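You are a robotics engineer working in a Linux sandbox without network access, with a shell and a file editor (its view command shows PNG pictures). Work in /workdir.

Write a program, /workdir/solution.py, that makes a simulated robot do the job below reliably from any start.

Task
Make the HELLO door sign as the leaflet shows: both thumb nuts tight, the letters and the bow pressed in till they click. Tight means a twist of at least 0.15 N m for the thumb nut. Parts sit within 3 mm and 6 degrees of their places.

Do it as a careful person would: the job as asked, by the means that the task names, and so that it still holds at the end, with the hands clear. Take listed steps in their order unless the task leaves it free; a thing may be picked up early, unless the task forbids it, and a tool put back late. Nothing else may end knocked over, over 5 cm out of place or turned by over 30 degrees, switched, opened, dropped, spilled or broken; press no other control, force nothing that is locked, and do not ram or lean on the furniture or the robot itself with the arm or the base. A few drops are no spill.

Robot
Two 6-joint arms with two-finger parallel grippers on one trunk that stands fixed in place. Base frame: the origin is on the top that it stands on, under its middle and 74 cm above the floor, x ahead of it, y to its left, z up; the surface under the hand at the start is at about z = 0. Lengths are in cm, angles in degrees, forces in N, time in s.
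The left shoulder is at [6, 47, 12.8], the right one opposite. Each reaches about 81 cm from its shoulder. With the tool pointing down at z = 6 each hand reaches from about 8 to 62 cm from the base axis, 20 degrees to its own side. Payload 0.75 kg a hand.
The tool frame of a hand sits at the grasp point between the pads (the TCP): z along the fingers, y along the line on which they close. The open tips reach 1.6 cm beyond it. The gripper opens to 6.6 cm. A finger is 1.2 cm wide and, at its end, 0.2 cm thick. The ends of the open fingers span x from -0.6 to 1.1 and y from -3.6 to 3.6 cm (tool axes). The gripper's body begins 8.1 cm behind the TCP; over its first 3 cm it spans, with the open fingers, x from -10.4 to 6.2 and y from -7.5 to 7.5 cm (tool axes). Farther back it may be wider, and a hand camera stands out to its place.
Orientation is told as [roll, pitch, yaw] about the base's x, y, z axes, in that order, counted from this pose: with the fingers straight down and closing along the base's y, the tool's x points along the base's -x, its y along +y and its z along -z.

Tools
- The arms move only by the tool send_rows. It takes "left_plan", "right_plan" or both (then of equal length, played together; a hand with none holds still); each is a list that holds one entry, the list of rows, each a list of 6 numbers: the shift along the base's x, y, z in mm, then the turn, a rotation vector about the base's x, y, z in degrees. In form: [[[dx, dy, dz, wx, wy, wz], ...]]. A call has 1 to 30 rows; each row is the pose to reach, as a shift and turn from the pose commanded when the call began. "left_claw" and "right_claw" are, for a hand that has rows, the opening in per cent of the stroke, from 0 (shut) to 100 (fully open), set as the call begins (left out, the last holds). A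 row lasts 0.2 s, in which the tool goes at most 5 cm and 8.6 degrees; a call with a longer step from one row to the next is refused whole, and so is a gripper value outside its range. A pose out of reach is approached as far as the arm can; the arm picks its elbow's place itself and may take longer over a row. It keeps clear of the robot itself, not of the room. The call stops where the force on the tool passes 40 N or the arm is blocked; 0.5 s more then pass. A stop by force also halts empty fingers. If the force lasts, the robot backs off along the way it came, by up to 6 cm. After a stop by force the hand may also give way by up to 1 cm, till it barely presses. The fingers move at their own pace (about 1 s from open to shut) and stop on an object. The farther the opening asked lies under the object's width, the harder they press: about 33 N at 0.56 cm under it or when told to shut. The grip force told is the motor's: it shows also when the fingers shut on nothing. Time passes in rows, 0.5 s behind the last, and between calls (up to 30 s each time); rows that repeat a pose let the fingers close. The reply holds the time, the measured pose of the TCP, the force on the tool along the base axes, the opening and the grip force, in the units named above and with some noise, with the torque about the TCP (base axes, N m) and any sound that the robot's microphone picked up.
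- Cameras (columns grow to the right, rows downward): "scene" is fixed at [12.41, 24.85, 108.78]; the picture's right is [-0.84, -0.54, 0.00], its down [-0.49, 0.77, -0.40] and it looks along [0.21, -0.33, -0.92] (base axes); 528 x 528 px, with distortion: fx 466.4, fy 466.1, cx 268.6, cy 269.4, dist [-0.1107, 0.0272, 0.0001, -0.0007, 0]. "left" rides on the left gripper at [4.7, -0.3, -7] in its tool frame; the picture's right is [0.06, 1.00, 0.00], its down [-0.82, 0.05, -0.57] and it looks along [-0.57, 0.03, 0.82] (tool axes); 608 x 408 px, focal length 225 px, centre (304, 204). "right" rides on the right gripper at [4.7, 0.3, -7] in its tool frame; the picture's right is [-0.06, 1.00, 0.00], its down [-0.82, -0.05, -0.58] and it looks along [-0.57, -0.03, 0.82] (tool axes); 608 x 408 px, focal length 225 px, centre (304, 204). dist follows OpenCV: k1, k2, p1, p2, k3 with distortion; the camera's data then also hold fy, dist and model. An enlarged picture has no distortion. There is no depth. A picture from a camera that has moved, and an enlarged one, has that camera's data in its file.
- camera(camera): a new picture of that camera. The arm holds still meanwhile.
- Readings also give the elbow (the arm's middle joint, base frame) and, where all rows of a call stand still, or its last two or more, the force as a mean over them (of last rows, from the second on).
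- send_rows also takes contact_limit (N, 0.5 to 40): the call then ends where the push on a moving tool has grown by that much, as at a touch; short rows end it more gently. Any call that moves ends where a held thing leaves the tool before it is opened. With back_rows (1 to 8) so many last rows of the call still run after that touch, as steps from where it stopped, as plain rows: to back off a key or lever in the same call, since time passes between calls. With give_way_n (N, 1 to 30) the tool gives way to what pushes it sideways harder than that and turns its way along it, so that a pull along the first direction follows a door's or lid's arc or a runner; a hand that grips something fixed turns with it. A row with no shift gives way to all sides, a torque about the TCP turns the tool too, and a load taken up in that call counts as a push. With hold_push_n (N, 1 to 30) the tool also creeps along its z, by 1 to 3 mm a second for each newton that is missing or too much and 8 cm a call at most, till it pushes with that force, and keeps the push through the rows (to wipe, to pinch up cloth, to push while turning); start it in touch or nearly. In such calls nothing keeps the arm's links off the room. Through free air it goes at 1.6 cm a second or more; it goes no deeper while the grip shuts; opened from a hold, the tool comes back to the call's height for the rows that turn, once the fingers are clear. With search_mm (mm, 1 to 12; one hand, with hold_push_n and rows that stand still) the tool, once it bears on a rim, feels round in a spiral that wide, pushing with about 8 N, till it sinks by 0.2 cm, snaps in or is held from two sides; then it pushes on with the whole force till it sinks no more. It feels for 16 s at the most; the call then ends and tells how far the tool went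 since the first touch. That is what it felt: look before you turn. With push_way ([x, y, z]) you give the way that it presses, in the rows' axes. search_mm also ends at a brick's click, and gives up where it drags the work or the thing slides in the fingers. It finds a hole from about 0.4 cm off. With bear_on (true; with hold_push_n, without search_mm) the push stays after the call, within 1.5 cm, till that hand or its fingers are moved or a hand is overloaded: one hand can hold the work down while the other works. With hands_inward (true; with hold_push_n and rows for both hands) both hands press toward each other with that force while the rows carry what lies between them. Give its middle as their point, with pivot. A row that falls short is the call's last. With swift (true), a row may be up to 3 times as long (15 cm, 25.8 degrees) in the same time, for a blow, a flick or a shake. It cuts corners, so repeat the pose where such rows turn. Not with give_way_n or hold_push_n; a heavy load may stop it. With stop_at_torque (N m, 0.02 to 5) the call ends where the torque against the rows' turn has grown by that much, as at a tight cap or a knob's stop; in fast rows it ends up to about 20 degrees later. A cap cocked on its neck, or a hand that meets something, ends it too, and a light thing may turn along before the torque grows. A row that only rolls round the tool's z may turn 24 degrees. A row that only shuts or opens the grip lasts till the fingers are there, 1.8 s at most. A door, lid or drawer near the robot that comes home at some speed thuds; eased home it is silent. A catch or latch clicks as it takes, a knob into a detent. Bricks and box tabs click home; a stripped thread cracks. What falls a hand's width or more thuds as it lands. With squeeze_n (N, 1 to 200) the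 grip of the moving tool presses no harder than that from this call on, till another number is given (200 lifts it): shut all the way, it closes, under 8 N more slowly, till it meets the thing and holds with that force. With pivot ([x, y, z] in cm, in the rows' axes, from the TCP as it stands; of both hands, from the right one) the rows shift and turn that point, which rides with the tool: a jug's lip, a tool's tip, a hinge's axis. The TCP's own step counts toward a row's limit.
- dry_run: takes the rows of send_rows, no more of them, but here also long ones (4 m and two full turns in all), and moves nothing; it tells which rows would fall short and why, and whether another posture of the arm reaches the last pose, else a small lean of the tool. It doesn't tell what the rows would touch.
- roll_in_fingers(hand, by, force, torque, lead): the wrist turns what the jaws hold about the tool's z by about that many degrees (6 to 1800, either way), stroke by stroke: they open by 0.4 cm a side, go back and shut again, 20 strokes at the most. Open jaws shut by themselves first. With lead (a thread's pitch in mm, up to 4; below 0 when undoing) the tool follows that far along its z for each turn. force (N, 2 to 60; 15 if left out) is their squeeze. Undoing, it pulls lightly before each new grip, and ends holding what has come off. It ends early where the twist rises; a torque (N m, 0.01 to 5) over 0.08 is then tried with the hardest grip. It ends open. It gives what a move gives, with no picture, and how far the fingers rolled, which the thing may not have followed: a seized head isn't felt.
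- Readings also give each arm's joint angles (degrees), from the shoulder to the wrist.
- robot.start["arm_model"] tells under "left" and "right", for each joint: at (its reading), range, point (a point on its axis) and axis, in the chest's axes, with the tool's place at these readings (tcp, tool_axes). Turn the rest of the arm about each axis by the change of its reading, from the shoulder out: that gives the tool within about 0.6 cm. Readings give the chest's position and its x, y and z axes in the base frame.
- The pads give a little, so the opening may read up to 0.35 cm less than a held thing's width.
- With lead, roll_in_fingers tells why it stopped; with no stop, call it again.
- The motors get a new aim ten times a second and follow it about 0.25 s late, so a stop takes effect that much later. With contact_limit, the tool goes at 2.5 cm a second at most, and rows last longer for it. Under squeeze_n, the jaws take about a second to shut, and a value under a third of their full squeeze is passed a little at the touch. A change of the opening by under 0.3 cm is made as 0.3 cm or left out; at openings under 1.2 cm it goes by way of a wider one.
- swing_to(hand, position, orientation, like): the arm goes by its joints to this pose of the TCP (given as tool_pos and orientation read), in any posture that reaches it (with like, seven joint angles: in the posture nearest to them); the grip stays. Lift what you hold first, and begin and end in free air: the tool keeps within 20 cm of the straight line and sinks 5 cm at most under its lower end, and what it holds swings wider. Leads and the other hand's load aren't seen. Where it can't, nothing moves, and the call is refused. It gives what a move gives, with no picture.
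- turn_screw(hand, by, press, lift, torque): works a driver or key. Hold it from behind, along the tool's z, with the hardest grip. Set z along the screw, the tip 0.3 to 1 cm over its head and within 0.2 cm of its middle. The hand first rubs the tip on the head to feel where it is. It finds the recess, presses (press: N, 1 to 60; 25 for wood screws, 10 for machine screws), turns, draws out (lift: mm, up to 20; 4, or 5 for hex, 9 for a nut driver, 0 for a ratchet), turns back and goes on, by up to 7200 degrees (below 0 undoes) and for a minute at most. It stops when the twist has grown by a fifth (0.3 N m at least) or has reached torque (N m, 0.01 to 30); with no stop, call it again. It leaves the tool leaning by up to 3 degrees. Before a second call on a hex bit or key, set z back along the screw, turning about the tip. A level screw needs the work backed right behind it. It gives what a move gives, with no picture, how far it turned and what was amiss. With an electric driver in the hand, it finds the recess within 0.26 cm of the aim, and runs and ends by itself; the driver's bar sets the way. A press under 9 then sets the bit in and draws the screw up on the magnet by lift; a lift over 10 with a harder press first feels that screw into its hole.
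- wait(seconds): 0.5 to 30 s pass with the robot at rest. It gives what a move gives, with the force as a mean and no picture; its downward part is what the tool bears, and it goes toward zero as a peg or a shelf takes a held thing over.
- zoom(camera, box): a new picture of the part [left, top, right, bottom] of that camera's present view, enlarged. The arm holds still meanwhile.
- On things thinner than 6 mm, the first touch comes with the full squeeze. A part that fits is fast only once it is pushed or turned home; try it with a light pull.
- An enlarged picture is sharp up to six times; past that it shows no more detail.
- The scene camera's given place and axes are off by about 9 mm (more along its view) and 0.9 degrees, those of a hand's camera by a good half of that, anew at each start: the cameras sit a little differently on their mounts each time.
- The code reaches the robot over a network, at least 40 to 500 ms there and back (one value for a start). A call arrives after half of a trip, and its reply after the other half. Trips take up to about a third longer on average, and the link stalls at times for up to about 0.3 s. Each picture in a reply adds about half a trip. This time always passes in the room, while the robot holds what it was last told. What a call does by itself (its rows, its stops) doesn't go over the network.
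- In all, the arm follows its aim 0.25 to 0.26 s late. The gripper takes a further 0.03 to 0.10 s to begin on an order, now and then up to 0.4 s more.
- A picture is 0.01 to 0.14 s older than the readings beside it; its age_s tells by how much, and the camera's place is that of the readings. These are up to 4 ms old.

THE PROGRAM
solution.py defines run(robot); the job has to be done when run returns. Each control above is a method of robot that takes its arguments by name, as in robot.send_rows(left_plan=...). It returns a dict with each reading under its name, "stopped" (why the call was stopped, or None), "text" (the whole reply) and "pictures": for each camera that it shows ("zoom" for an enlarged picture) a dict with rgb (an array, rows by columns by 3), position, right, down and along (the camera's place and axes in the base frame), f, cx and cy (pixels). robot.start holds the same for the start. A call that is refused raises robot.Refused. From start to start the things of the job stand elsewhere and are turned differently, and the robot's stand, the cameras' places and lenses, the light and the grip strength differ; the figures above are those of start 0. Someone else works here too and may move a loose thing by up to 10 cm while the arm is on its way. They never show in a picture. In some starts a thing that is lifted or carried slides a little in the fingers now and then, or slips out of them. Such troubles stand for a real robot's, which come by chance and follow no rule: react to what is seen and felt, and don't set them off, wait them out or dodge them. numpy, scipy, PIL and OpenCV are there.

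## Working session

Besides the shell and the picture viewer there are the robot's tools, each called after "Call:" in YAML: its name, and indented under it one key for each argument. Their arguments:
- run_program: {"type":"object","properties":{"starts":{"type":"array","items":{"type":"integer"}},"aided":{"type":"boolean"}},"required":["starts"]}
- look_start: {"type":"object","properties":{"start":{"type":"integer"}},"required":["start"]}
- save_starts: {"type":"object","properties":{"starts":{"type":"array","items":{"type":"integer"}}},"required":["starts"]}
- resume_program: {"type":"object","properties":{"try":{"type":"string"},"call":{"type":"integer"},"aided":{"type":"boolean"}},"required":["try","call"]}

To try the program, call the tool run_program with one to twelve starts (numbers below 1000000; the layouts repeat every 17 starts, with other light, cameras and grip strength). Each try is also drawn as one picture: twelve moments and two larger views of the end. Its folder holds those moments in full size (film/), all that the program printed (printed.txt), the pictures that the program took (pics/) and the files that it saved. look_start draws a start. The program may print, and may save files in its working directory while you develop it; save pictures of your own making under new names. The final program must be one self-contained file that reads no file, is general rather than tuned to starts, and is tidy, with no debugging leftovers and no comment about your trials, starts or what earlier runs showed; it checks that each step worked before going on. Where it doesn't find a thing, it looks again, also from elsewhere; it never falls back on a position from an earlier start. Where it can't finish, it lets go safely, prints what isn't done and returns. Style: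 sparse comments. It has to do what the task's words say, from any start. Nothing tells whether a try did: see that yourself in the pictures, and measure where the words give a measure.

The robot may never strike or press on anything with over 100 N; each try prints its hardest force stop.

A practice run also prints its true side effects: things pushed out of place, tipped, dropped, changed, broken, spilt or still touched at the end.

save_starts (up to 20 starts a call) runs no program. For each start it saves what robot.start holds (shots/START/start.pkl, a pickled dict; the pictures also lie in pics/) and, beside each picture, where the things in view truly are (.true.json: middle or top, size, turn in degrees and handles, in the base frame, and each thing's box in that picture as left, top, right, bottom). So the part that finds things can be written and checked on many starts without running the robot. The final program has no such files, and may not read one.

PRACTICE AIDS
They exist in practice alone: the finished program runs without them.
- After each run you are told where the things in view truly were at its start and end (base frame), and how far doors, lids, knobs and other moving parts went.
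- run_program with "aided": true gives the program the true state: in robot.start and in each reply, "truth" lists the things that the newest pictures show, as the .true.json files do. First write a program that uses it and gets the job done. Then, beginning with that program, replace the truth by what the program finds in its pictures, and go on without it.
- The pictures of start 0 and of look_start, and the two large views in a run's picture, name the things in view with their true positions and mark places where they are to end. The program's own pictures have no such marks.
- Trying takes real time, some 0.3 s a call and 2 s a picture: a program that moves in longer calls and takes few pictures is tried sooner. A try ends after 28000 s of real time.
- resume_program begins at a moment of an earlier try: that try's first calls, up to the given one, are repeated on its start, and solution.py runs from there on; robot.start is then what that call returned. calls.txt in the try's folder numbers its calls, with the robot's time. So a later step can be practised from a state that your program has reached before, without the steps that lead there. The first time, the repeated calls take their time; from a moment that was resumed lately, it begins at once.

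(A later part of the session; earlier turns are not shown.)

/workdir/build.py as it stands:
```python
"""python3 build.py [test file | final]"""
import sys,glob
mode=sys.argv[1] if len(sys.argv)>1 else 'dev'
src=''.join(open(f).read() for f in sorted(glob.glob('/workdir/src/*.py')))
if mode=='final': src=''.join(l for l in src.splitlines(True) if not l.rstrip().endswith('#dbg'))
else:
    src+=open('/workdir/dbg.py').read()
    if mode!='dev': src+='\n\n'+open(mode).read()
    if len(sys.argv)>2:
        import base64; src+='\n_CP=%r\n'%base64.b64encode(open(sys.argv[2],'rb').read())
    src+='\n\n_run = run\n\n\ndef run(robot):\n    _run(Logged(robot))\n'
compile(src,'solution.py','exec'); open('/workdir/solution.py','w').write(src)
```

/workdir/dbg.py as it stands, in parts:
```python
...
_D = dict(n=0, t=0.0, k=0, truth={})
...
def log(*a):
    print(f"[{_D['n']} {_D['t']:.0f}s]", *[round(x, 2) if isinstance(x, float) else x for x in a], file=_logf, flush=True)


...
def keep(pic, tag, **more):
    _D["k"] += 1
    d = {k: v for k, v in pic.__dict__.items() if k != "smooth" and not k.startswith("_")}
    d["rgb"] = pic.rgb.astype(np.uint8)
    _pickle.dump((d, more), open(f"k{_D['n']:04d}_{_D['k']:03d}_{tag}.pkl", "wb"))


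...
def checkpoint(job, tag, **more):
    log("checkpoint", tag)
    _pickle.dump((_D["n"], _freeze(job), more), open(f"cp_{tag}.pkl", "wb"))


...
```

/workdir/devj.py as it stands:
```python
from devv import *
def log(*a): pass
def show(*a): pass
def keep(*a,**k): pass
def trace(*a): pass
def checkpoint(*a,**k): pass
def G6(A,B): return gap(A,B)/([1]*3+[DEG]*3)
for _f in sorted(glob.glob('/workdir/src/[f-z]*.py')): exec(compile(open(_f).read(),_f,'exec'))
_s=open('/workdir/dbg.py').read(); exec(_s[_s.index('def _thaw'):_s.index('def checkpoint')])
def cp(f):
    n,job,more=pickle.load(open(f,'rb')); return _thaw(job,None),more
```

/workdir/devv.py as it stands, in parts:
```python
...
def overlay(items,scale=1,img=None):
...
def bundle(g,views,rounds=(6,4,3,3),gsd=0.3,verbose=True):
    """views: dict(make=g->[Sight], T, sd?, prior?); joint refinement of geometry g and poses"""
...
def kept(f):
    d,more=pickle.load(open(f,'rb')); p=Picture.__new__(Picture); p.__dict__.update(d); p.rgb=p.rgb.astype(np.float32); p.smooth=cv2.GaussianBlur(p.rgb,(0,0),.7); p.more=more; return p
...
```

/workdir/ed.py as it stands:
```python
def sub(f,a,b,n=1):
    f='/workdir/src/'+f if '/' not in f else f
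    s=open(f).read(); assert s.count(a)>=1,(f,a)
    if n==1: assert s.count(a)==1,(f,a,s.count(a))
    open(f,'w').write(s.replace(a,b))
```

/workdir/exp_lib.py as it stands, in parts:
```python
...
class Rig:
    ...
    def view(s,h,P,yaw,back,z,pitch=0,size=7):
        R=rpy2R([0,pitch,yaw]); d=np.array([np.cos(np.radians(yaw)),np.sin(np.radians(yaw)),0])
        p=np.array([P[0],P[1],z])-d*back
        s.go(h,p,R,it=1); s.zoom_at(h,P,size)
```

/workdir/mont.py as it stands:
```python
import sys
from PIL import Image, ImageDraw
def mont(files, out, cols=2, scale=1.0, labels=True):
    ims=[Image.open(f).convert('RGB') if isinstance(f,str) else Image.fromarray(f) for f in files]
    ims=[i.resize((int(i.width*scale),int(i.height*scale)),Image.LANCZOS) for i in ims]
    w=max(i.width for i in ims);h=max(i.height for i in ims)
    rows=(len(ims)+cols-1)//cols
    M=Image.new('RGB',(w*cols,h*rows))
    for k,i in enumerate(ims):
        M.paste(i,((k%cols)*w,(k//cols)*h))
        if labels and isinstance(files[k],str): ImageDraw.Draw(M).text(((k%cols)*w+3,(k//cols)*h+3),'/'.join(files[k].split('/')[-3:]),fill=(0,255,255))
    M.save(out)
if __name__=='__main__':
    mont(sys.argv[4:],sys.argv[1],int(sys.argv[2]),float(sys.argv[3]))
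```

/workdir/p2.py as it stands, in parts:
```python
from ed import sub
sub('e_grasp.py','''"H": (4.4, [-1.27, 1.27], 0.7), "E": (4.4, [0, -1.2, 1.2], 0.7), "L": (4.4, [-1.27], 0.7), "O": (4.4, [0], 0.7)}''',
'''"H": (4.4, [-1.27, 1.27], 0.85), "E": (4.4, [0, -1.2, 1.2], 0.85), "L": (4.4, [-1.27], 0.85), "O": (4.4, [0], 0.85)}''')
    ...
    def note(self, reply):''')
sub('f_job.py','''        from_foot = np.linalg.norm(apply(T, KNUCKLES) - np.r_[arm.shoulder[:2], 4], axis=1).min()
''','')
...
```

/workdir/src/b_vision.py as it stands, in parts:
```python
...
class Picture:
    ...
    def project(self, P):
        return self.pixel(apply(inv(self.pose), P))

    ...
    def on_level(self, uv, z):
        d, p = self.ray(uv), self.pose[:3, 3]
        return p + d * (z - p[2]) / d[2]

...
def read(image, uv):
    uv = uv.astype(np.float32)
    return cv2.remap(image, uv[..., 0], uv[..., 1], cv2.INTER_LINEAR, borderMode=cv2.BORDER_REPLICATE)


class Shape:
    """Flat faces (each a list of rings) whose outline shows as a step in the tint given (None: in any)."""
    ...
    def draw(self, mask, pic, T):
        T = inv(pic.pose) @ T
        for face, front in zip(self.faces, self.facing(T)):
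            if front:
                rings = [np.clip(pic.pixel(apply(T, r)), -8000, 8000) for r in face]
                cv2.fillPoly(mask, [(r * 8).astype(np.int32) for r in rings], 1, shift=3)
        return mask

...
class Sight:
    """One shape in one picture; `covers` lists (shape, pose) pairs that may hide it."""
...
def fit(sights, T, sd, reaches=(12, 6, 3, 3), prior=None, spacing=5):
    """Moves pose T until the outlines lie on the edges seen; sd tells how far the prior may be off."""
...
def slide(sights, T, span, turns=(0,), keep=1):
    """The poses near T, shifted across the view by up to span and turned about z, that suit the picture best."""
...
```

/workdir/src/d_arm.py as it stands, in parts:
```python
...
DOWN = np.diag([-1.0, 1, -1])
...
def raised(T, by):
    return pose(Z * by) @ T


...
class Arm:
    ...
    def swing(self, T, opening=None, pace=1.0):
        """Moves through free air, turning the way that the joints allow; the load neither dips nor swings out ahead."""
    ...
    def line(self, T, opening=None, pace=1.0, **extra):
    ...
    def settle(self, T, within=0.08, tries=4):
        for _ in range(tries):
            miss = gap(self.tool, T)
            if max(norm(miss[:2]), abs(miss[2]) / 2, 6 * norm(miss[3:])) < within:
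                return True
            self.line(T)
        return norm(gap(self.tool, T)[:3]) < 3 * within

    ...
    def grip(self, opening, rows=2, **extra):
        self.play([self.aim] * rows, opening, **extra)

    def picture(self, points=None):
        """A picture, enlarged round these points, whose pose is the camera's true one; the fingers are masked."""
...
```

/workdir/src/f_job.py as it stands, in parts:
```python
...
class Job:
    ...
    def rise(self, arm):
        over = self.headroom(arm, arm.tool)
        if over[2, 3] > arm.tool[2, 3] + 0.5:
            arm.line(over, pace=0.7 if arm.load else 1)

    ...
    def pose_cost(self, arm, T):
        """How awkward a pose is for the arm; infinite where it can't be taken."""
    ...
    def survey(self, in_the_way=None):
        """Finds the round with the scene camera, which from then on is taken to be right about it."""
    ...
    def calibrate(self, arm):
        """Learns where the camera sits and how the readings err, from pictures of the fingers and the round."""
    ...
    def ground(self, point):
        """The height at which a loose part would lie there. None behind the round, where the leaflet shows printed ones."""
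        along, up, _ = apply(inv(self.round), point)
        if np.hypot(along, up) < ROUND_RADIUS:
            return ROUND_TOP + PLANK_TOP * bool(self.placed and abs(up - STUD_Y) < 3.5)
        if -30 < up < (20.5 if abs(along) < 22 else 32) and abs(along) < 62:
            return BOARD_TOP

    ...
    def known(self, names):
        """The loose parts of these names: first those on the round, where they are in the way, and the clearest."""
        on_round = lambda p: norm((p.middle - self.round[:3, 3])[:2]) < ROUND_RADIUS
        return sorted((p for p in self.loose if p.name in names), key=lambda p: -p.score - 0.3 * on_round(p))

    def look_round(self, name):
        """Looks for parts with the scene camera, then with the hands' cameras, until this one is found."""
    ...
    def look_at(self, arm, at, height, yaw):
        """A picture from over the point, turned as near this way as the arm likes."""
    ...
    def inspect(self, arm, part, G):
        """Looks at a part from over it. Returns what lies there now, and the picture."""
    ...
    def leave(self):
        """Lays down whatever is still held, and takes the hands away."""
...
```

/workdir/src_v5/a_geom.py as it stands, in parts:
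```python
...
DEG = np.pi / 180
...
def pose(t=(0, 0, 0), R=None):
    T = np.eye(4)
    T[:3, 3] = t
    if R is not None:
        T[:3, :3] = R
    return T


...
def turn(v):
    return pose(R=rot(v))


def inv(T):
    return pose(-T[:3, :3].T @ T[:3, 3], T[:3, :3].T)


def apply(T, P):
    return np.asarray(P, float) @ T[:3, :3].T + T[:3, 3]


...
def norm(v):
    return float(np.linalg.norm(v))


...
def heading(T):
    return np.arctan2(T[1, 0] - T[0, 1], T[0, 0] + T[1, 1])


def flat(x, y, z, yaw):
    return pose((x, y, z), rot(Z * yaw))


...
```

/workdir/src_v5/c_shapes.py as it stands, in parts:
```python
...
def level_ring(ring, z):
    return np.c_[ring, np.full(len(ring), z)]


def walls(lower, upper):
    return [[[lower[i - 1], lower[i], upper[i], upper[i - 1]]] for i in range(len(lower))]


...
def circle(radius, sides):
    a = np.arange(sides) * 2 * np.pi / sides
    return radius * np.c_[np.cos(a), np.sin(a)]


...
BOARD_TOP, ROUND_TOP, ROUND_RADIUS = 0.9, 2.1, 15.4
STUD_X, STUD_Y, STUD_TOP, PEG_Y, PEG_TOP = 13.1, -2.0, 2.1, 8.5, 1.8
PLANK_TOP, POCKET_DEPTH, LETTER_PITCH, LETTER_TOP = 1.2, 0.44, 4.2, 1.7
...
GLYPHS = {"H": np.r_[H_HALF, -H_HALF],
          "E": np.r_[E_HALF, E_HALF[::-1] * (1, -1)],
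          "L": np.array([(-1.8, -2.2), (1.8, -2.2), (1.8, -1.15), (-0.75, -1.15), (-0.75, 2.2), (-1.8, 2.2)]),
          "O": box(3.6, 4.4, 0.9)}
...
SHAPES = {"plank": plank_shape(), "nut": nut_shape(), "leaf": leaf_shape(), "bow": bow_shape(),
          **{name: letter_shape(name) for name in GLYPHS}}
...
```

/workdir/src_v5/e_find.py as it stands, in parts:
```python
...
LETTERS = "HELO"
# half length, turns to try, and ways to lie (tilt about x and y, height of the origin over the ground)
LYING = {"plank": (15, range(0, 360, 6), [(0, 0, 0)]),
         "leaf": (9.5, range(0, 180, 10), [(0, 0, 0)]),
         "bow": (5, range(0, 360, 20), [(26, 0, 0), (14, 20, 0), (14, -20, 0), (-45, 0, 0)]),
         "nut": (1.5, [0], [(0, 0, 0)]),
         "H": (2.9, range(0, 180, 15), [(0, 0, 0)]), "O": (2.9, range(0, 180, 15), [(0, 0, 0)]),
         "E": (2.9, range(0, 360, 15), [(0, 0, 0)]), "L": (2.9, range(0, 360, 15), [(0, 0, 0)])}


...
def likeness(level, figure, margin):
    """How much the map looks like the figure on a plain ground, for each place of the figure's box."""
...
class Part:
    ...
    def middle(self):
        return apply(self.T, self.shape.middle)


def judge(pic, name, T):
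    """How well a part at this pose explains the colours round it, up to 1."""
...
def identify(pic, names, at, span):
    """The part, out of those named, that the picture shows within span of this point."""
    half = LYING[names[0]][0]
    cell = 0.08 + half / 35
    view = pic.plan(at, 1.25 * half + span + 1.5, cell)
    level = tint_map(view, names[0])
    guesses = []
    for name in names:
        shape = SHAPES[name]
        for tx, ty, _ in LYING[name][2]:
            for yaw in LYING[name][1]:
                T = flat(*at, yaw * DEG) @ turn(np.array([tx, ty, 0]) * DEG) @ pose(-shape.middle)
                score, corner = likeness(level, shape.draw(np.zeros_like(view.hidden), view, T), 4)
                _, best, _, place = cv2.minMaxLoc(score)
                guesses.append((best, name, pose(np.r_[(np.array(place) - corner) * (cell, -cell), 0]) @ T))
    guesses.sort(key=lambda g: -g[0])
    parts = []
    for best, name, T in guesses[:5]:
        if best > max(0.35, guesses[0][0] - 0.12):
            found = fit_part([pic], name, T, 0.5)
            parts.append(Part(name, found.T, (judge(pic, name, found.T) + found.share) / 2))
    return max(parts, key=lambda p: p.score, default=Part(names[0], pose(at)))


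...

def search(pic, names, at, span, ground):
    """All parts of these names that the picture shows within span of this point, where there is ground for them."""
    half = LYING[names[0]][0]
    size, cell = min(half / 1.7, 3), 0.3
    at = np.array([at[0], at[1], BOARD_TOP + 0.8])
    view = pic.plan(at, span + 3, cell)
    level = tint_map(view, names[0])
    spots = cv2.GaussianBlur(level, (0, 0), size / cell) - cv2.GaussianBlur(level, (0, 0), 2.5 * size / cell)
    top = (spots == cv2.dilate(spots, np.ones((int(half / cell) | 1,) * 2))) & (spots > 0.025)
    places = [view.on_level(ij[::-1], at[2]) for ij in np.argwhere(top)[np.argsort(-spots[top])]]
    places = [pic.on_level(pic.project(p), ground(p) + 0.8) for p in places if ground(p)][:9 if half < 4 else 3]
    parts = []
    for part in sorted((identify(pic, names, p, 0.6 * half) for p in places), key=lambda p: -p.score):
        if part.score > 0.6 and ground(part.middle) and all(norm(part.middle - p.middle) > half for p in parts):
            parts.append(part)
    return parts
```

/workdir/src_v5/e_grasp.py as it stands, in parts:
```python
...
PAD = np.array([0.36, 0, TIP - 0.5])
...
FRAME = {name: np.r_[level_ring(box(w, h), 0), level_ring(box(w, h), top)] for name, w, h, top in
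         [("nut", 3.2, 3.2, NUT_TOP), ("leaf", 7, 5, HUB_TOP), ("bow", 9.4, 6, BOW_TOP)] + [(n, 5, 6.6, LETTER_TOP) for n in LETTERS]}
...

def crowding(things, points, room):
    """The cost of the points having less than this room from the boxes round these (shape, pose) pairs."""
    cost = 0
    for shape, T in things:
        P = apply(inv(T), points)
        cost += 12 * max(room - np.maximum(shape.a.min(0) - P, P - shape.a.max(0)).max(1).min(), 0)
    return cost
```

```bash
cd /workdir && cat g_col.py | head -40; grep -h "DROP" runs/027_start*/log.txt runs/028_start*/log.txt | awk '{printf "%s:%s ", $4,$NF} END {print ""}'; grep -n "DROP" runs/027_start2/log.txt | tail -4; python3 - <<'E'
import sys; sys.argv=['x']
exec(open('/workdir/devj.py').read())
ims=[]
for f in sorted(glob.glob('runs/027_start*/k*_drop.pkl')):
    p=kept(f); t=p.more['truth']
    if t['tilt']>10:
        print(f,t); cv2.imwrite('v/d%d.png'%len(ims),p.rgb.astype(np.uint8)[...,::-1]); ims.append('v/d%d.png'%len(ims))
os.system('python3 mont.py m.png 2 1.0 '+' '.join(ims))
E
```

```text
from devv import *
NAMES={'sign plank':'plank','leaf spray':'leaf','thumb nut':'nut','yellow bow':'bow','h-shaped letter':'H','e-shaped letter':'E','l-shaped letter':'L','o-shaped letter':'O'}
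def truth(n):
    t=json.load(open(f'/workdir/shots/{n}/pics/000_scene.true.json'))['things']
    return [(NAMES[x['name']],np.array(x['centre']),x['yaw']*DEG,x['tilt']) for x in t if x['name'] in NAMES], None
def allpics():
    for f in sorted(glob.glob('/workdir/runs/00[78]_*/k*.pkl')):
        yield int(f.split('start')[1].split('/')[0]),f.split('_')[-1][:-4],f
if __name__=='__main__':
    rows={}
    for n,tag,f in allpics():
        p=kept(f); things,rd=truth(n)
        line=[l for l in open(os.path.dirname(f)+'/log.txt') if ' round ' in l][0]
        c=np.array(line.split('[')[2].split(']')[0].split(),float)
        L=np.log(p.smooth+10)
        for name,cen,yaw,tilt in things:
            if tilt>3: continue
            T=flat(cen[0],cen[1],0.9 if cen[2]>1.2 else 0,yaw)
            uv=p.project(T[:3,3])
            if not p.sees(uv,p.hidden,30) or ('L' in tag)!=(cen[1]>0): continue
            s=[Sight(p,SHAPES[name])]
            F=fit(s,slide(s,T,3)[0],[1,1,.3,.02,.02,.2],(6,3,3))
            if F.share<.6: continue
            m=SHAPES[name].draw(np.zeros_like(p.hidden),p,F.T)
            inner=cv2.erode(m,np.ones((3,3),np.uint8))&(1-p.hidden); ring=(cv2.dilate(m,np.ones((21,21),np.uint8))-cv2.dilate(m,np.ones((9,9),np.uint8)))&(1-p.hidden)
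            if inner.sum()<20: continue
            bg=np.median(L[ring>0],0); d=L[inner>0]-bg
            k=name if len(name)>1 else 'letter'
            lv=d@SHAPES[name].tint
            rows.setdefault((k,tag[:4]),[]).append(np.r_[np.median(d,0),np.percentile(lv,[20,50]),np.percentile((L[ring>0]-bg)@SHAPES[name].tint,[90]),F.share])
    for k,v in sorted(rows.items()):
        v=np.array(v); print(k,len(v),'\n  med',np.median(v,0).round(2),'\n  min',v.min(0).round(2),'\n  max',v.max(0).round(2))
nut:0 nut:0 E:0 L:0 L:0 O:0 H:0 nut:0 nut:0 L:0 L:0 E:0 O:0 H:0 nut:0 nut:0 L:0 E:0 L:20 nut:0 nut:90 O:0 E:0 H:0 nut:0 L:0 H:0 L:0 E:0 nut:0 nut:0 L:0 O:0 L:0 E:0 O:0 L:0 L:0 H:0 nut:0 O:0 L:0 L:0 
42:[117 183s] DROP nut 7.3 thumb [-0.3 -1.   2.2] 90
47:[132 205s] DROP O 7.1 o-sha [0.  1.6 1.8] 0
52:[148 228s] DROP E 7.1 e-sha [-0.3  1.5  1.8] 0
57:[162 249s] DROP H 7.5 h-sha [0.1 1.  1.8] 0
runs/027_start2/k0088_023_drop.pkl {'name': 'l-shaped letter', 'centre': [18.3, -41.6, 1.0], 'size': [3.6, 4.4, 1.7], 'yaw': 148.0, 'tilt': 20, 'foot_top_z': [-0.7, 2.7]}
runs/027_start2/k0117_031_drop.pkl {'name': 'thumb nut', 'centre': [32.5, -45.2, 2.2], 'size': [2.6, 2.6, 2.2], 'yaw': -10.0, 'tilt': 90, 'foot_top_z': [0.6, 3.8]}
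```

View /workdir/m.png

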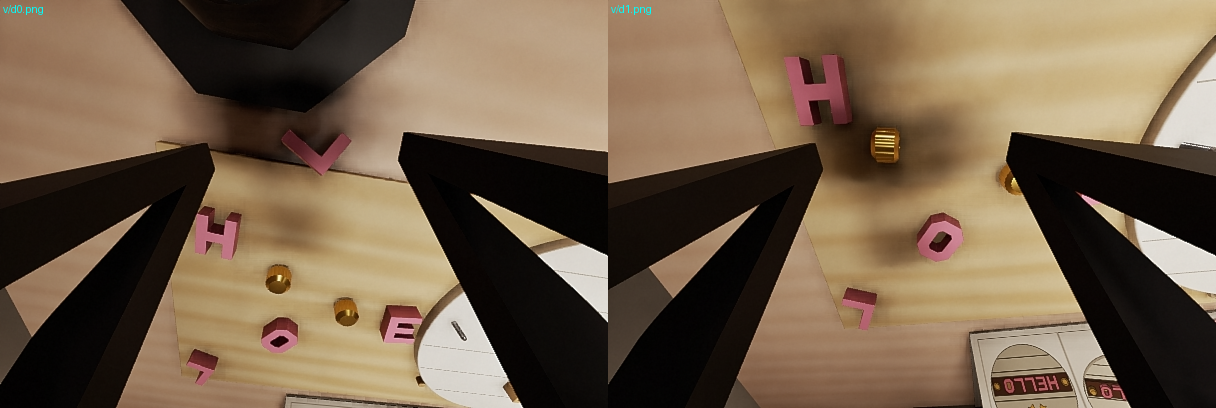

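```bash
cd /workdir && cat > x14.py <<'E'
def run(robot):
    j = Job(robot); j.survey(); j.calibrate(j.right); j.calibrate(j.left)
    a = j.right
    j.look_round("nut")
    for rep in range(2):
        p = min(j.known(["nut"]), key=lambda p: p.middle[1] if rep else -p.middle[1])
        p, pic = j.inspect(a, p, pose(R=DOWN))
        best = None
        for yaw in np.arange(0, 360, 30) * DEG:
            for sg in (1, -1):
                T = pose(p.T[:3, 3] + Z * 1.3) @ turn(Z * yaw) @ pose(R=DOWN) @ turn(Y * sg * 40 * DEG) @ pose(-PAD)
                for y2 in np.arange(0, 360, 30) * DEG:
                    U = pose(p.T[:3, 3] + Z * 1.55) @ turn(Z * y2) @ pose(R=DOWN) @ turn(Y * -sg * 30 * DEG) @ pose(-PAD)
                    c = j.pose_cost(a, T) + j.pose_cost(a, U) + (0 if abs(np.sin((y2 - yaw) / 2)) < 0.6 else 1)
                    if best is None or c < best[0]:
                        best = c, T, U, sg
        c, T, U, sg = best
        log("plan", c, sg)
        a.swing(raised(T, 5), 4.0); a.line(T @ pose(-Z * 3)); a.settle(T @ pose(-Z * 2), 0.15, 2); a.line(T, pace=0.5); a.settle(T, 0.13)
        a.grip(0, rows=7, squeeze_n=200)
        log("gripped", a.opening)
        a.line(raised(a.tool, 4)); a.swing(raised(U, 4)); a.line(raised(U, 0.6), pace=0.5); a.settle(U, 0.13)
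        a.grip(3.8, rows=5); a.line(a.tool @ pose(-Z * 4), pace=0.5); j.rise(a)
        pic = j.look_at(a, p.middle, 10, 0)
        t = min((x for x in _D["truth"] if "nut" in x["name"]), key=lambda x: norm(np.array(x["centre"]) - p.middle))
        log("now", t)
        at = np.array(t["centre"], float)
        for yaw in (0, 60, 120, -60):
            pic = j.look_at(a, at, 10, yaw * DEG)
            keep(pic, "side", truth=t)
            keep(a.picture(at + FRAME["nut"] * 1.25 - Z * 1.3), "sidez", truth=t)
        j.loose.remove(p)
        checkpoint(j, f"side{rep}")
    j.leave()
E
python3 build.py x14.py
```

```text
(no output)
```

Call:
run_program:
  starts: [2,9]
  aided: true

```text
start 2: the program ran to its end; ended at 148 s after 87 calls; force stops 0; side effects: none; picture: runs/031_start2/film.png
truly, at the start (base frame, cm): sign plank middle [50.5, 20.5, 1.5], turned -90.0 degrees; leaf spray middle [39.5, 21.0, 1.7], turned -86.0 degrees; thumb nut middle [36.0, -34.4, 2.0], turned -151.0 degrees; thumb nut middle [32.8, -42.9, 2.0], turned 10.0 degrees; h-shaped letter middle [28.2, -49.3, 1.8], turned -95.0 degrees; e-shaped letter middle [37.3, -27.8, 1.8], turned 97.0 degrees; l-shaped letter middle [50.7, -51.9, 1.8], turned -113.0 degrees; l-shaped letter middle [18.1, -42.1, 0.9], turned -168.0 degrees; o-shaped letter middle [42.0, -41.6, 1.8], turned 52.0 degrees; yellow bow middle [24.7, 22.6, 2.2], turned 178.0 degrees
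truly, at the end (base frame, cm): sign plank middle [50.5, 20.5, 1.5], turned -90.0 degrees; leaf spray middle [39.5, 21.0, 1.7], turned -86.0 degrees; thumb nut middle [36.0, -34.0, 2.2], turned -87.0 degrees; thumb nut middle [32.7, -42.8, 2.2], turned 89.0 degrees; h-shaped letter middle [28.2, -49.3, 1.8], turned -95.0 degrees; e-shaped letter middle [37.3, -27.8, 1.8], turned 96.0 degrees; l-shaped letter middle [50.7, -51.9, 1.8], turned -113.0 degrees; l-shaped letter middle [18.1, -42.1, 0.9], turned -168.0 degrees; o-shaped letter middle [42.0, -41.6, 1.8], turned 52.0 degrees; yellow bow middle [24.7, 22.6, 2.2], turned 178.0 degrees

start 9: the program ran to its end; ended at 162 s after 85 calls; force stops 0; side effects: none; picture: runs/031_start9/film.png
truly, at the start (base frame, cm): sign plank middle [51.2, 26.6, 1.5], turned 75.0 degrees; leaf spray middle [39.5, 21.0, 1.7], turned -86.0 degrees; thumb nut middle [43.4, -34.4, 2.0], turned 19.0 degrees; thumb nut middle [36.2, -30.3, 2.0], turned -33.0 degrees; h-shaped letter middle [40.9, -40.0, 1.8], turned 18.0 degrees; e-shaped letter middle [20.4, -35.1, 1.8], turned -149.0 degrees; l-shaped letter middle [29.9, -31.9, 1.8], turned 31.0 degrees; l-shaped letter middle [41.9, -27.9, 1.8], turned -98.0 degrees; o-shaped letter middle [37.6, -47.8, 1.8], turned 165.0 degrees; yellow bow middle [23.2, 21.8, 2.2], turned 78.0 degrees; door round middle [38.4, -9.0, 2.5], turned -90.0 degrees; sign board middle [38.0, -9.0, 1.4], turned -90.0 degrees
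truly, at the end (base frame, cm): sign plank middle [51.2, 26.6, 1.5], turned 75.0 degrees; leaf spray middle [39.5, 21.0, 1.7], turned -86.0 degrees; thumb nut middle [43.6, -34.4, 2.2], turned 28.0 degrees; thumb nut middle [31.0, -27.3, 2.0], turned -33.0 degrees; h-shaped letter middle [40.9, -40.0, 1.8], turned 18.0 degrees; e-shaped letter middle [20.4, -35.1, 1.8], turned -149.0 degrees; l-shaped letter middle [29.9, -31.9, 1.8], turned 31.0 degrees; l-shaped letter middle [41.9, -27.9, 1.8], turned -98.0 degrees; o-shaped letter middle [37.6, -47.8, 1.8], turned 165.0 degrees; yellow bow middle [23.2, 21.8, 2.2], turned 78.0 degrees
```

```bash
cd /workdir; grep -h "plan\|gripped\|now\|checkpoint" runs/031_start*/log.txt | cut -c1-200; python3 - <<'E'
import sys; sys.argv=['x']
exec(open('/workdir/devj.py').read())
ims=[]
for f in sorted(glob.glob('runs/031_start*/k*_sidez.pkl'))[:12]:
    p=kept(f); cv2.imwrite('v/d%d.png'%len(ims),p.rgb.astype(np.uint8)[:,100:508,::-1]); ims.append('v/d%d.png'%len(ims))
os.system('python3 mont.py m.png 4 0.8 '+' '.join(ims))
E
```

```text
[23 38s] known [('nut', 0.96, array([ 36.4, -35.8,   1.7])), ('nut', 0.95, array([ 33. , -44.3,   1.7])), ('L', 0.96, array([ 50.8, -53.7,   1.5])), ('O', 0.95, array([ 42.3, -43.2,   1.3])), ('L', 0.
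[26 48s] plan 4.0 -1
[33 62s] gripped 2.45
[42 79s] now {'name': 'thumb nut', 'centre': [36.0, -34.0, 2.2], 'size': [2.6, 2.6, 2.2], 'yaw': -87.0, 'tilt': 90, 'foot_top_z': [0.6, 3.8]}
[55 94s] checkpoint side0
[57 98s] plan 4.0 -1
[64 112s] gripped 2.45
[73 128s] now {'name': 'thumb nut', 'centre': [32.7, -42.8, 2.2], 'size': [2.6, 2.6, 2.2], 'yaw': 89.0, 'tilt': 90, 'foot_top_z': [0.6, 3.8]}
[86 144s] checkpoint side1
[23 41s] known [('nut', 0.96, array([ 36. , -30.5,   1.8])), ('nut', 0.93, array([ 43.2, -34.6,   1.8])), ('O', 0.96, array([ 37.5, -48.2,   1.4])), ('L', 0.96, array([ 29.7, -32.2,   1.5])), ('L', 0.
[26 51s] plan 4.0 -1
[31 64s] gripped 0.0
[40 83s] now {'name': 'thumb nut', 'centre': [31.0, -27.3, 2.0], 'size': [2.6, 2.6, 2.2], 'yaw': -33.0, 'tilt': 0, 'foot_top_z': [0.9, 3.1]}
[53 101s] checkpoint side0
[55 105s] plan 4.0 -1
[62 121s] gripped 2.43
[71 139s] now {'name': 'thumb nut', 'centre': [43.6, -34.4, 2.2], 'size': [2.6, 2.6, 2.2], 'yaw': 28.0, 'tilt': 90, 'foot_top_z': [0.6, 3.8]}
[84 157s] checkpoint side1
```

View /workdir/m.png

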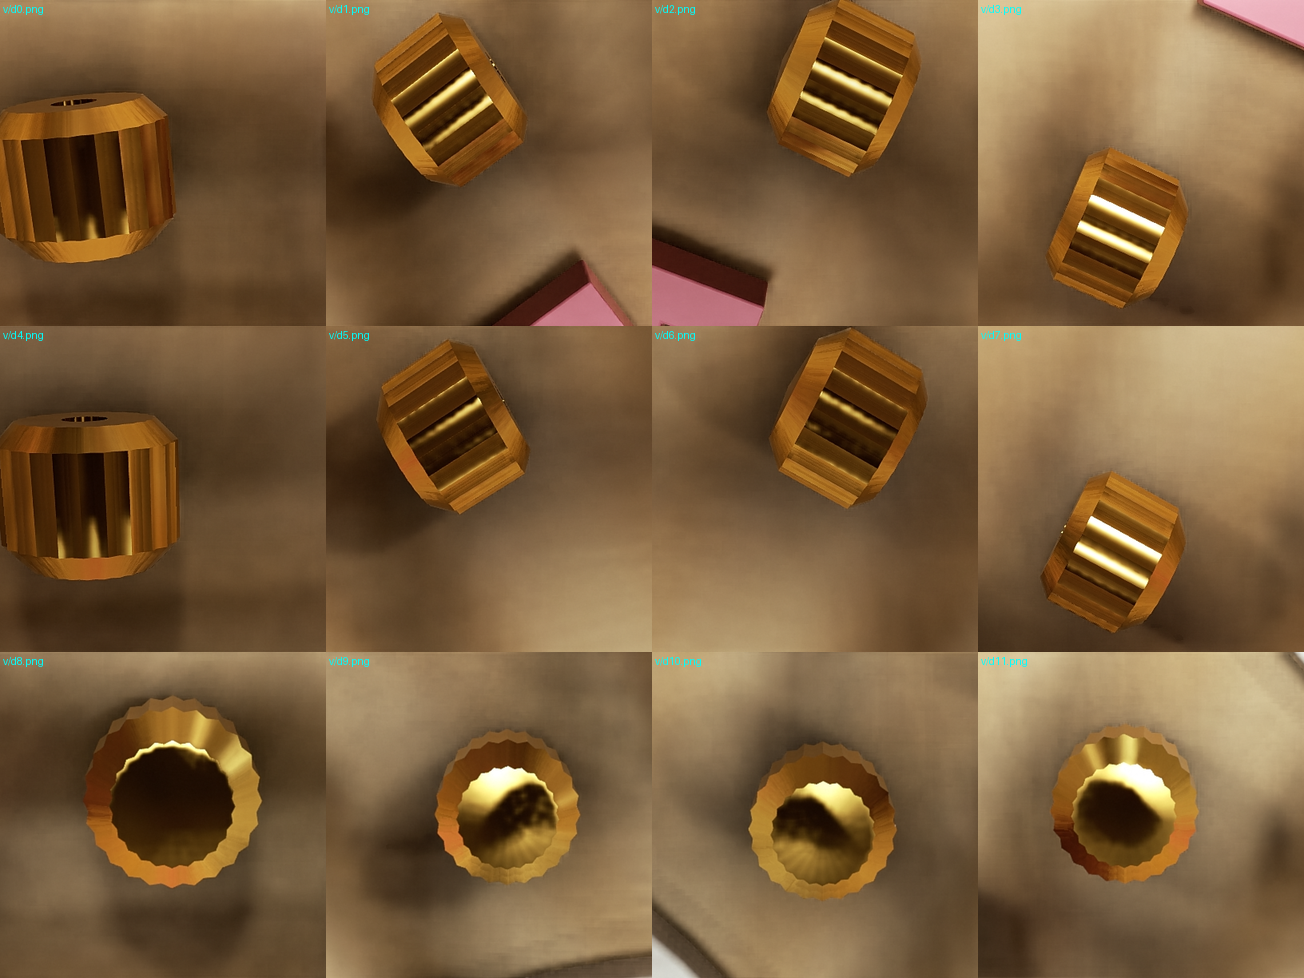

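```bash
cd /workdir && cat > g_side.py <<'E'
from devj import *
def shapes(g):
    rb,zf,zn,rt,zt,dome=g
    star = circle(1, 48) * np.tile([1, 0.95], 24)[:, None]
    base, foot, neck, top = (level_ring(star * r, z) for r, z in ((rb,0),(1.3, zf), (1.3, zn), (rt, zt)))
    cap=level_ring(star*0.3,zt+dome)
    lower=[[base[::-1]]]+walls(base,foot); mid=walls(foot,neck); cone=walls(neck,top)+walls(top,cap)+[[cap]]
    return [Shape(f,None) for f in (lower+mid+cone,mid)]
views=[]
for f in sorted(glob.glob('runs/031_start*/k*_sidez.pkl')):
    p=kept(f); t=p.more['truth']
    if t['tilt']<45: continue
    c=np.array(t['centre'],float); best=[]
    S=[Sight(p,s,offset=pose(-Z*1.1)) for s in shapes([1.0,.33,1.76,.9,2.2,.05])]
    for yaw in range(0,360,15):
        T=flat(*c,yaw*DEG)@turn(Y*90*DEG)
        T=slide([Sight(p,SHAPES['nut'],offset=pose(-Z*1.1))],T,2)[0]
        F=fit(S,T,[.5,.5,.5,.2,.2,.1],(30,20,10,5,3)); best.append((F.share,heading(F.T@turn(-Y*90*DEG))/DEG,F.T))
    best.sort(key=lambda b:-b[0]); b=best[0]; o=next(x for x in best if np.cos((x[1]-b[1])*DEG)<0)
    print(f[5:],t['yaw'],'best %.2f %.0f  opposite %.2f %.0f'%(b[0],b[1],o[0],o[1]),b[2][:3,3]-c)
    views.append(dict(make=lambda g,p=p:[Sight(p,s,offset=pose(-Z*1.1)) for s in shapes(g)],T=b[2],sd=[.5,.5,.5,.2,.2,.1]))
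g=bundle([1.0,.33,1.76,.9,2.2,.05],views,gsd=[.3,.3,.3,.3,.1,.1])
ims=[]
for v in views[:8]:
    cv2.imwrite('v/d%d.png'%len(ims),overlay([(s,v['T']) for s in v['S']])[:,60:508,::-1]); ims.append('v/d%d.png'%len(ims))
os.system('python3 mont.py m.png 4 0.8 '+' '.join(ims))
E
python3 g_side.py
```

```text
031_start2/k0045_009_sidez.pkl -87.0 best 0.83 -177  opposite 0.81 2 [ 0.155 -1.377 -0.321]
031_start2/k0048_011_sidez.pkl -87.0 best 0.86 2  opposite 0.72 -179 [ 0.226 -1.267 -0.543]
031_start2/k0051_013_sidez.pkl -87.0 best 0.85 2  opposite 0.77 -178 [ 0.11  -1.27  -0.487]
031_start2/k0055_015_sidez.pkl -87.0 best 0.85 2  opposite 0.71 -177 [ 0.218 -1.417 -0.227]
031_start2/k0076_018_sidez.pkl 89.0 best 0.82 179  opposite 0.81 -2 [ 0.068 -1.3   -0.287]
031_start2/k0079_020_sidez.pkl 89.0 best 0.86 -2  opposite 0.70 178 [ 0.112 -1.226 -0.552]
031_start2/k0082_022_sidez.pkl 89.0 best 0.81 -1  opposite 0.79 179 [-0.007 -1.215 -0.559]
031_start2/k0086_024_sidez.pkl 89.0 best 0.66 179  opposite 0.63 -2 [-0.021 -1.181  0.357]
031_start9/k0074_018_sidez.pkl 28.0 best 0.65 -62  opposite 0.62 118 [-0.321 -0.012 -0.232]
031_start9/k0077_020_sidez.pkl 28.0 best 0.69 118  opposite 0.64 -62 [-0.31   0.012  0.206]
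031_start9/k0080_022_sidez.pkl 28.0 best 0.86 -62  opposite 0.75 118 [-0.26   0.108 -0.396]
031_start9/k0084_024_sidez.pkl 28.0 best 0.86 119  opposite 0.78 -62 [-0.29   0.107 -0.332]
g [0.998 0.323 1.767 0.884 2.179 0.019] 
sd [0.007 0.003 0.003 0.008 0.003 0.006] 
share [0.83 0.89 0.94 0.92 0.84 0.91 0.91 0.64 0.86 0.66 0.87 0.83]
```

View /workdir/m.png

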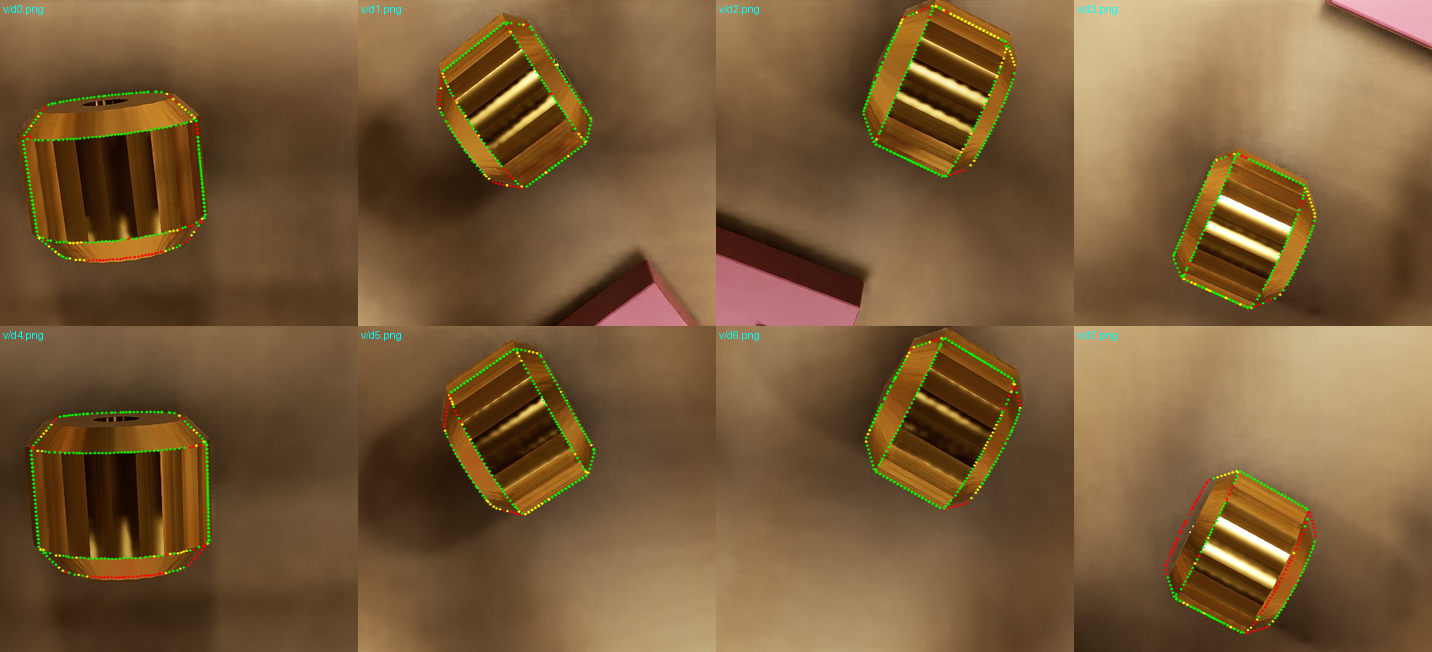

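```bash
cd /workdir && python3 - <<'E'
from ed import sub
sub('e_find.py','''# half length, turns to try, and ways to lie (tilt about x and y, height of the origin over the ground)
LYING = {"plank": (15, range(0, 360, 6), [(0, 0, 0)]),
         "leaf": (9.5, range(0, 180, 10), [(0, 0, 0)]),
         "bow": (5, range(0, 360, 20), [(26, 0, 0), (14, 20, 0), (14, -20, 0), (-45, 0, 0)]),
         "nut": (1.5, [0], [(0, 0, 0)]),
         "H": (2.9, range(0, 180, 15), [(0, 0, 0)]), "O": (2.9, range(0, 180, 15), [(0, 0, 0)]),
         "E": (2.9, range(0, 360, 15), [(0, 0, 0)]), "L": (2.9, range(0, 360, 15), [(0, 0, 0)])}
''','''# half length, turns to try, and ways to lie (tilt about x and y), in degrees
LYING = {"plank": (15, range(0, 360, 6), [(0, 0)]),
         "leaf": (9.5, range(0, 180, 10), [(0, 0)]),
         "bow": (5, range(0, 360, 20), [(26, 0), (14, 20), (14, -20), (-45, 0), (-90, 0)]),
         "nut": (1.5, [0], [(0, 0)]),
         "H": (2.9, range(0, 180, 15), [(0, 0)]), "O": (2.9, range(0, 180, 15), [(0, 0)]),
         "E": (2.9, range(0, 360, 15), [(0, 0)]), "L": (2.9, range(0, 360, 15), [(0, 0)])}
USUAL_HEIGHT = 0.8  # of a part's middle over the ground
''')
sub('e_find.py','''        for tx, ty, _ in LYING[name][2]:
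            for yaw in LYING[name][1]:
                T = flat(*at, yaw * DEG) @ turn(np.array([tx, ty, 0]) * DEG) @ pose(-shape.middle)
                score, corner = likeness(level, shape.draw(np.zeros_like(view.hidden), view, T), 4)
                _, best, _, place = cv2.minMaxLoc(score)
                guesses.append((best, name, pose(np.r_[(np.array(place) - corner) * (cell, -cell), 0]) @ T))
''','''        for tilt in LYING[name][2]:
            U = turn(np.r_[tilt, 0] * DEG) @ pose(-shape.middle)
            height = at[2] - USUAL_HEIGHT - min(apply(U, shape.a)[:, 2].min(), U[2, 3])
            for yaw in LYING[name][1]:
                lying = lambda shift: flat(*view.on_level(view.size / 2 + shift, height), yaw * DEG) @ U
                score, corner = likeness(level, shape.draw(np.zeros_like(view.hidden), view, lying(0)), 4)
                _, best, _, place = cv2.minMaxLoc(score)
                guesses.append((best, name, lying(np.array(place) - corner)))
''')
sub('e_find.py','''def search(pic, names, at, span, ground):''','''def landing(pic, point, ground):
    """Where a part that is seen in line with this point would lie, or None."""
    for height in np.arange(4.6, 0.8, -0.1):
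        at = pic.on_level(pic.project(point), height + USUAL_HEIGHT)
        if (ground(at) or 0) > height - 0.05:
            return np.r_[at[:2], ground(at) + USUAL_HEIGHT]


def search(pic, names, at, span, ground):''')
sub('e_find.py','BOARD_TOP + 0.8])','BOARD_TOP + USUAL_HEIGHT])')
sub('e_find.py','''    places = [view.on_level(ij[::-1], at[2]) for ij in np.argwhere(top)[np.argsort(-spots[top])]]
    places = [pic.on_level(pic.project(p), ground(p) + 0.8) for p in places if ground(p)][:9 if half < 4 else 3]
''','''    places = [landing(pic, view.on_level(ij[::-1], at[2]), ground) for ij in np.argwhere(top)[np.argsort(-spots[top])]]
    places = [p for p in places if p is not None][:9 if half < 4 else 3]
''')
sub('f_job.py','''            return ROUND_TOP + PLANK_TOP * bool(self.placed and abs(up - STUD_Y) < 3.5)
''','''            under = [p for p in self.placed if p.name in ("plank", *GLYPHS) and outside(p.shape, p.T, [point])[0, :2].max() < 0.5]
            return max((p.T[2, 3] + p.shape.a[:, 2].max() for p in under), default=ROUND_TOP)
''')
sub('e_grasp.py','''    cost = 0
    for shape, T in things:
        P = apply(inv(T), points)
        cost += 12 * max(room - np.maximum(shape.a.min(0) - P, P - shape.a.max(0)).max(1).min(), 0)
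    return cost''','''    return sum(12 * max(room - outside(shape, T, points).max(1).min(), 0) for shape, T in things)''')
sub('e_grasp.py','''def crowding(''','''def outside(shape, T, points):
    """How far the points lie outside the box round a shape, along each of its axes."""
    P = apply(inv(T), points)
    return np.maximum(shape.a.min(0) - P, P - shape.a.max(0))


def crowding(''')
E
cat > g_edge.py <<'E'
from devj import *
j,m=cp('runs/030_start40/cp_held9.pkl')
ims=[]
for f in sorted(glob.glob('runs/030_start40/k05[6-9]*_lost.pkl')+glob.glob('runs/030_start40/k0[56][0-9]*_inspect.pkl')):
    if int(f.split('/k')[1][:4])<560: continue
    p=kept(f)
    parts=search(p,['bow'],np.array([35.5,-9.5,3.3]),15,j.ground)
    print(f[-24:],[(round(q.score,2),round(judge(p,'bow',q.T),2),q.middle.round(1),q.T[:3,2].round(2)) for q in parts])
    if parts:
        cv2.imwrite('v/d%d.png'%len(ims),overlay([(Sight(p,SHAPES['bow']),parts[0].T)],2)[100:600,350:900,::-1]); ims.append('v/d%d.png'%len(ims))
os.system('python3 mont.py m.png 3 0.8 '+' '.join(ims[:6]))
E
python3 g_edge.py
```

```text
art40/k0565_157_lost.pkl []
art40/k0567_158_lost.pkl []
art40/k0570_159_lost.pkl []
40/k0586_165_inspect.pkl [(0.85, 0.79, array([34.5, -7.5,  7.3]), array([-0.23,  0.97, -0.08]))]
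40/k0603_171_inspect.pkl [(0.83, 0.78, array([34.5, -7.5,  7.3]), array([-0.23,  0.97, -0.08]))]
40/k0619_177_inspect.pkl []
40/k0634_183_inspect.pkl []
40/k0650_189_inspect.pkl [(0.85, 0.79, array([34.5, -7.5,  7.3]), array([-0.23,  0.97, -0.08]))]
40/k0666_195_inspect.pkl []
40/k0681_201_inspect.pkl []
40/k0696_207_inspect.pkl [(0.76, 0.66, array([34.1, -7.5,  7.2]), array([-0.23,  0.97, -0.08]))]
```

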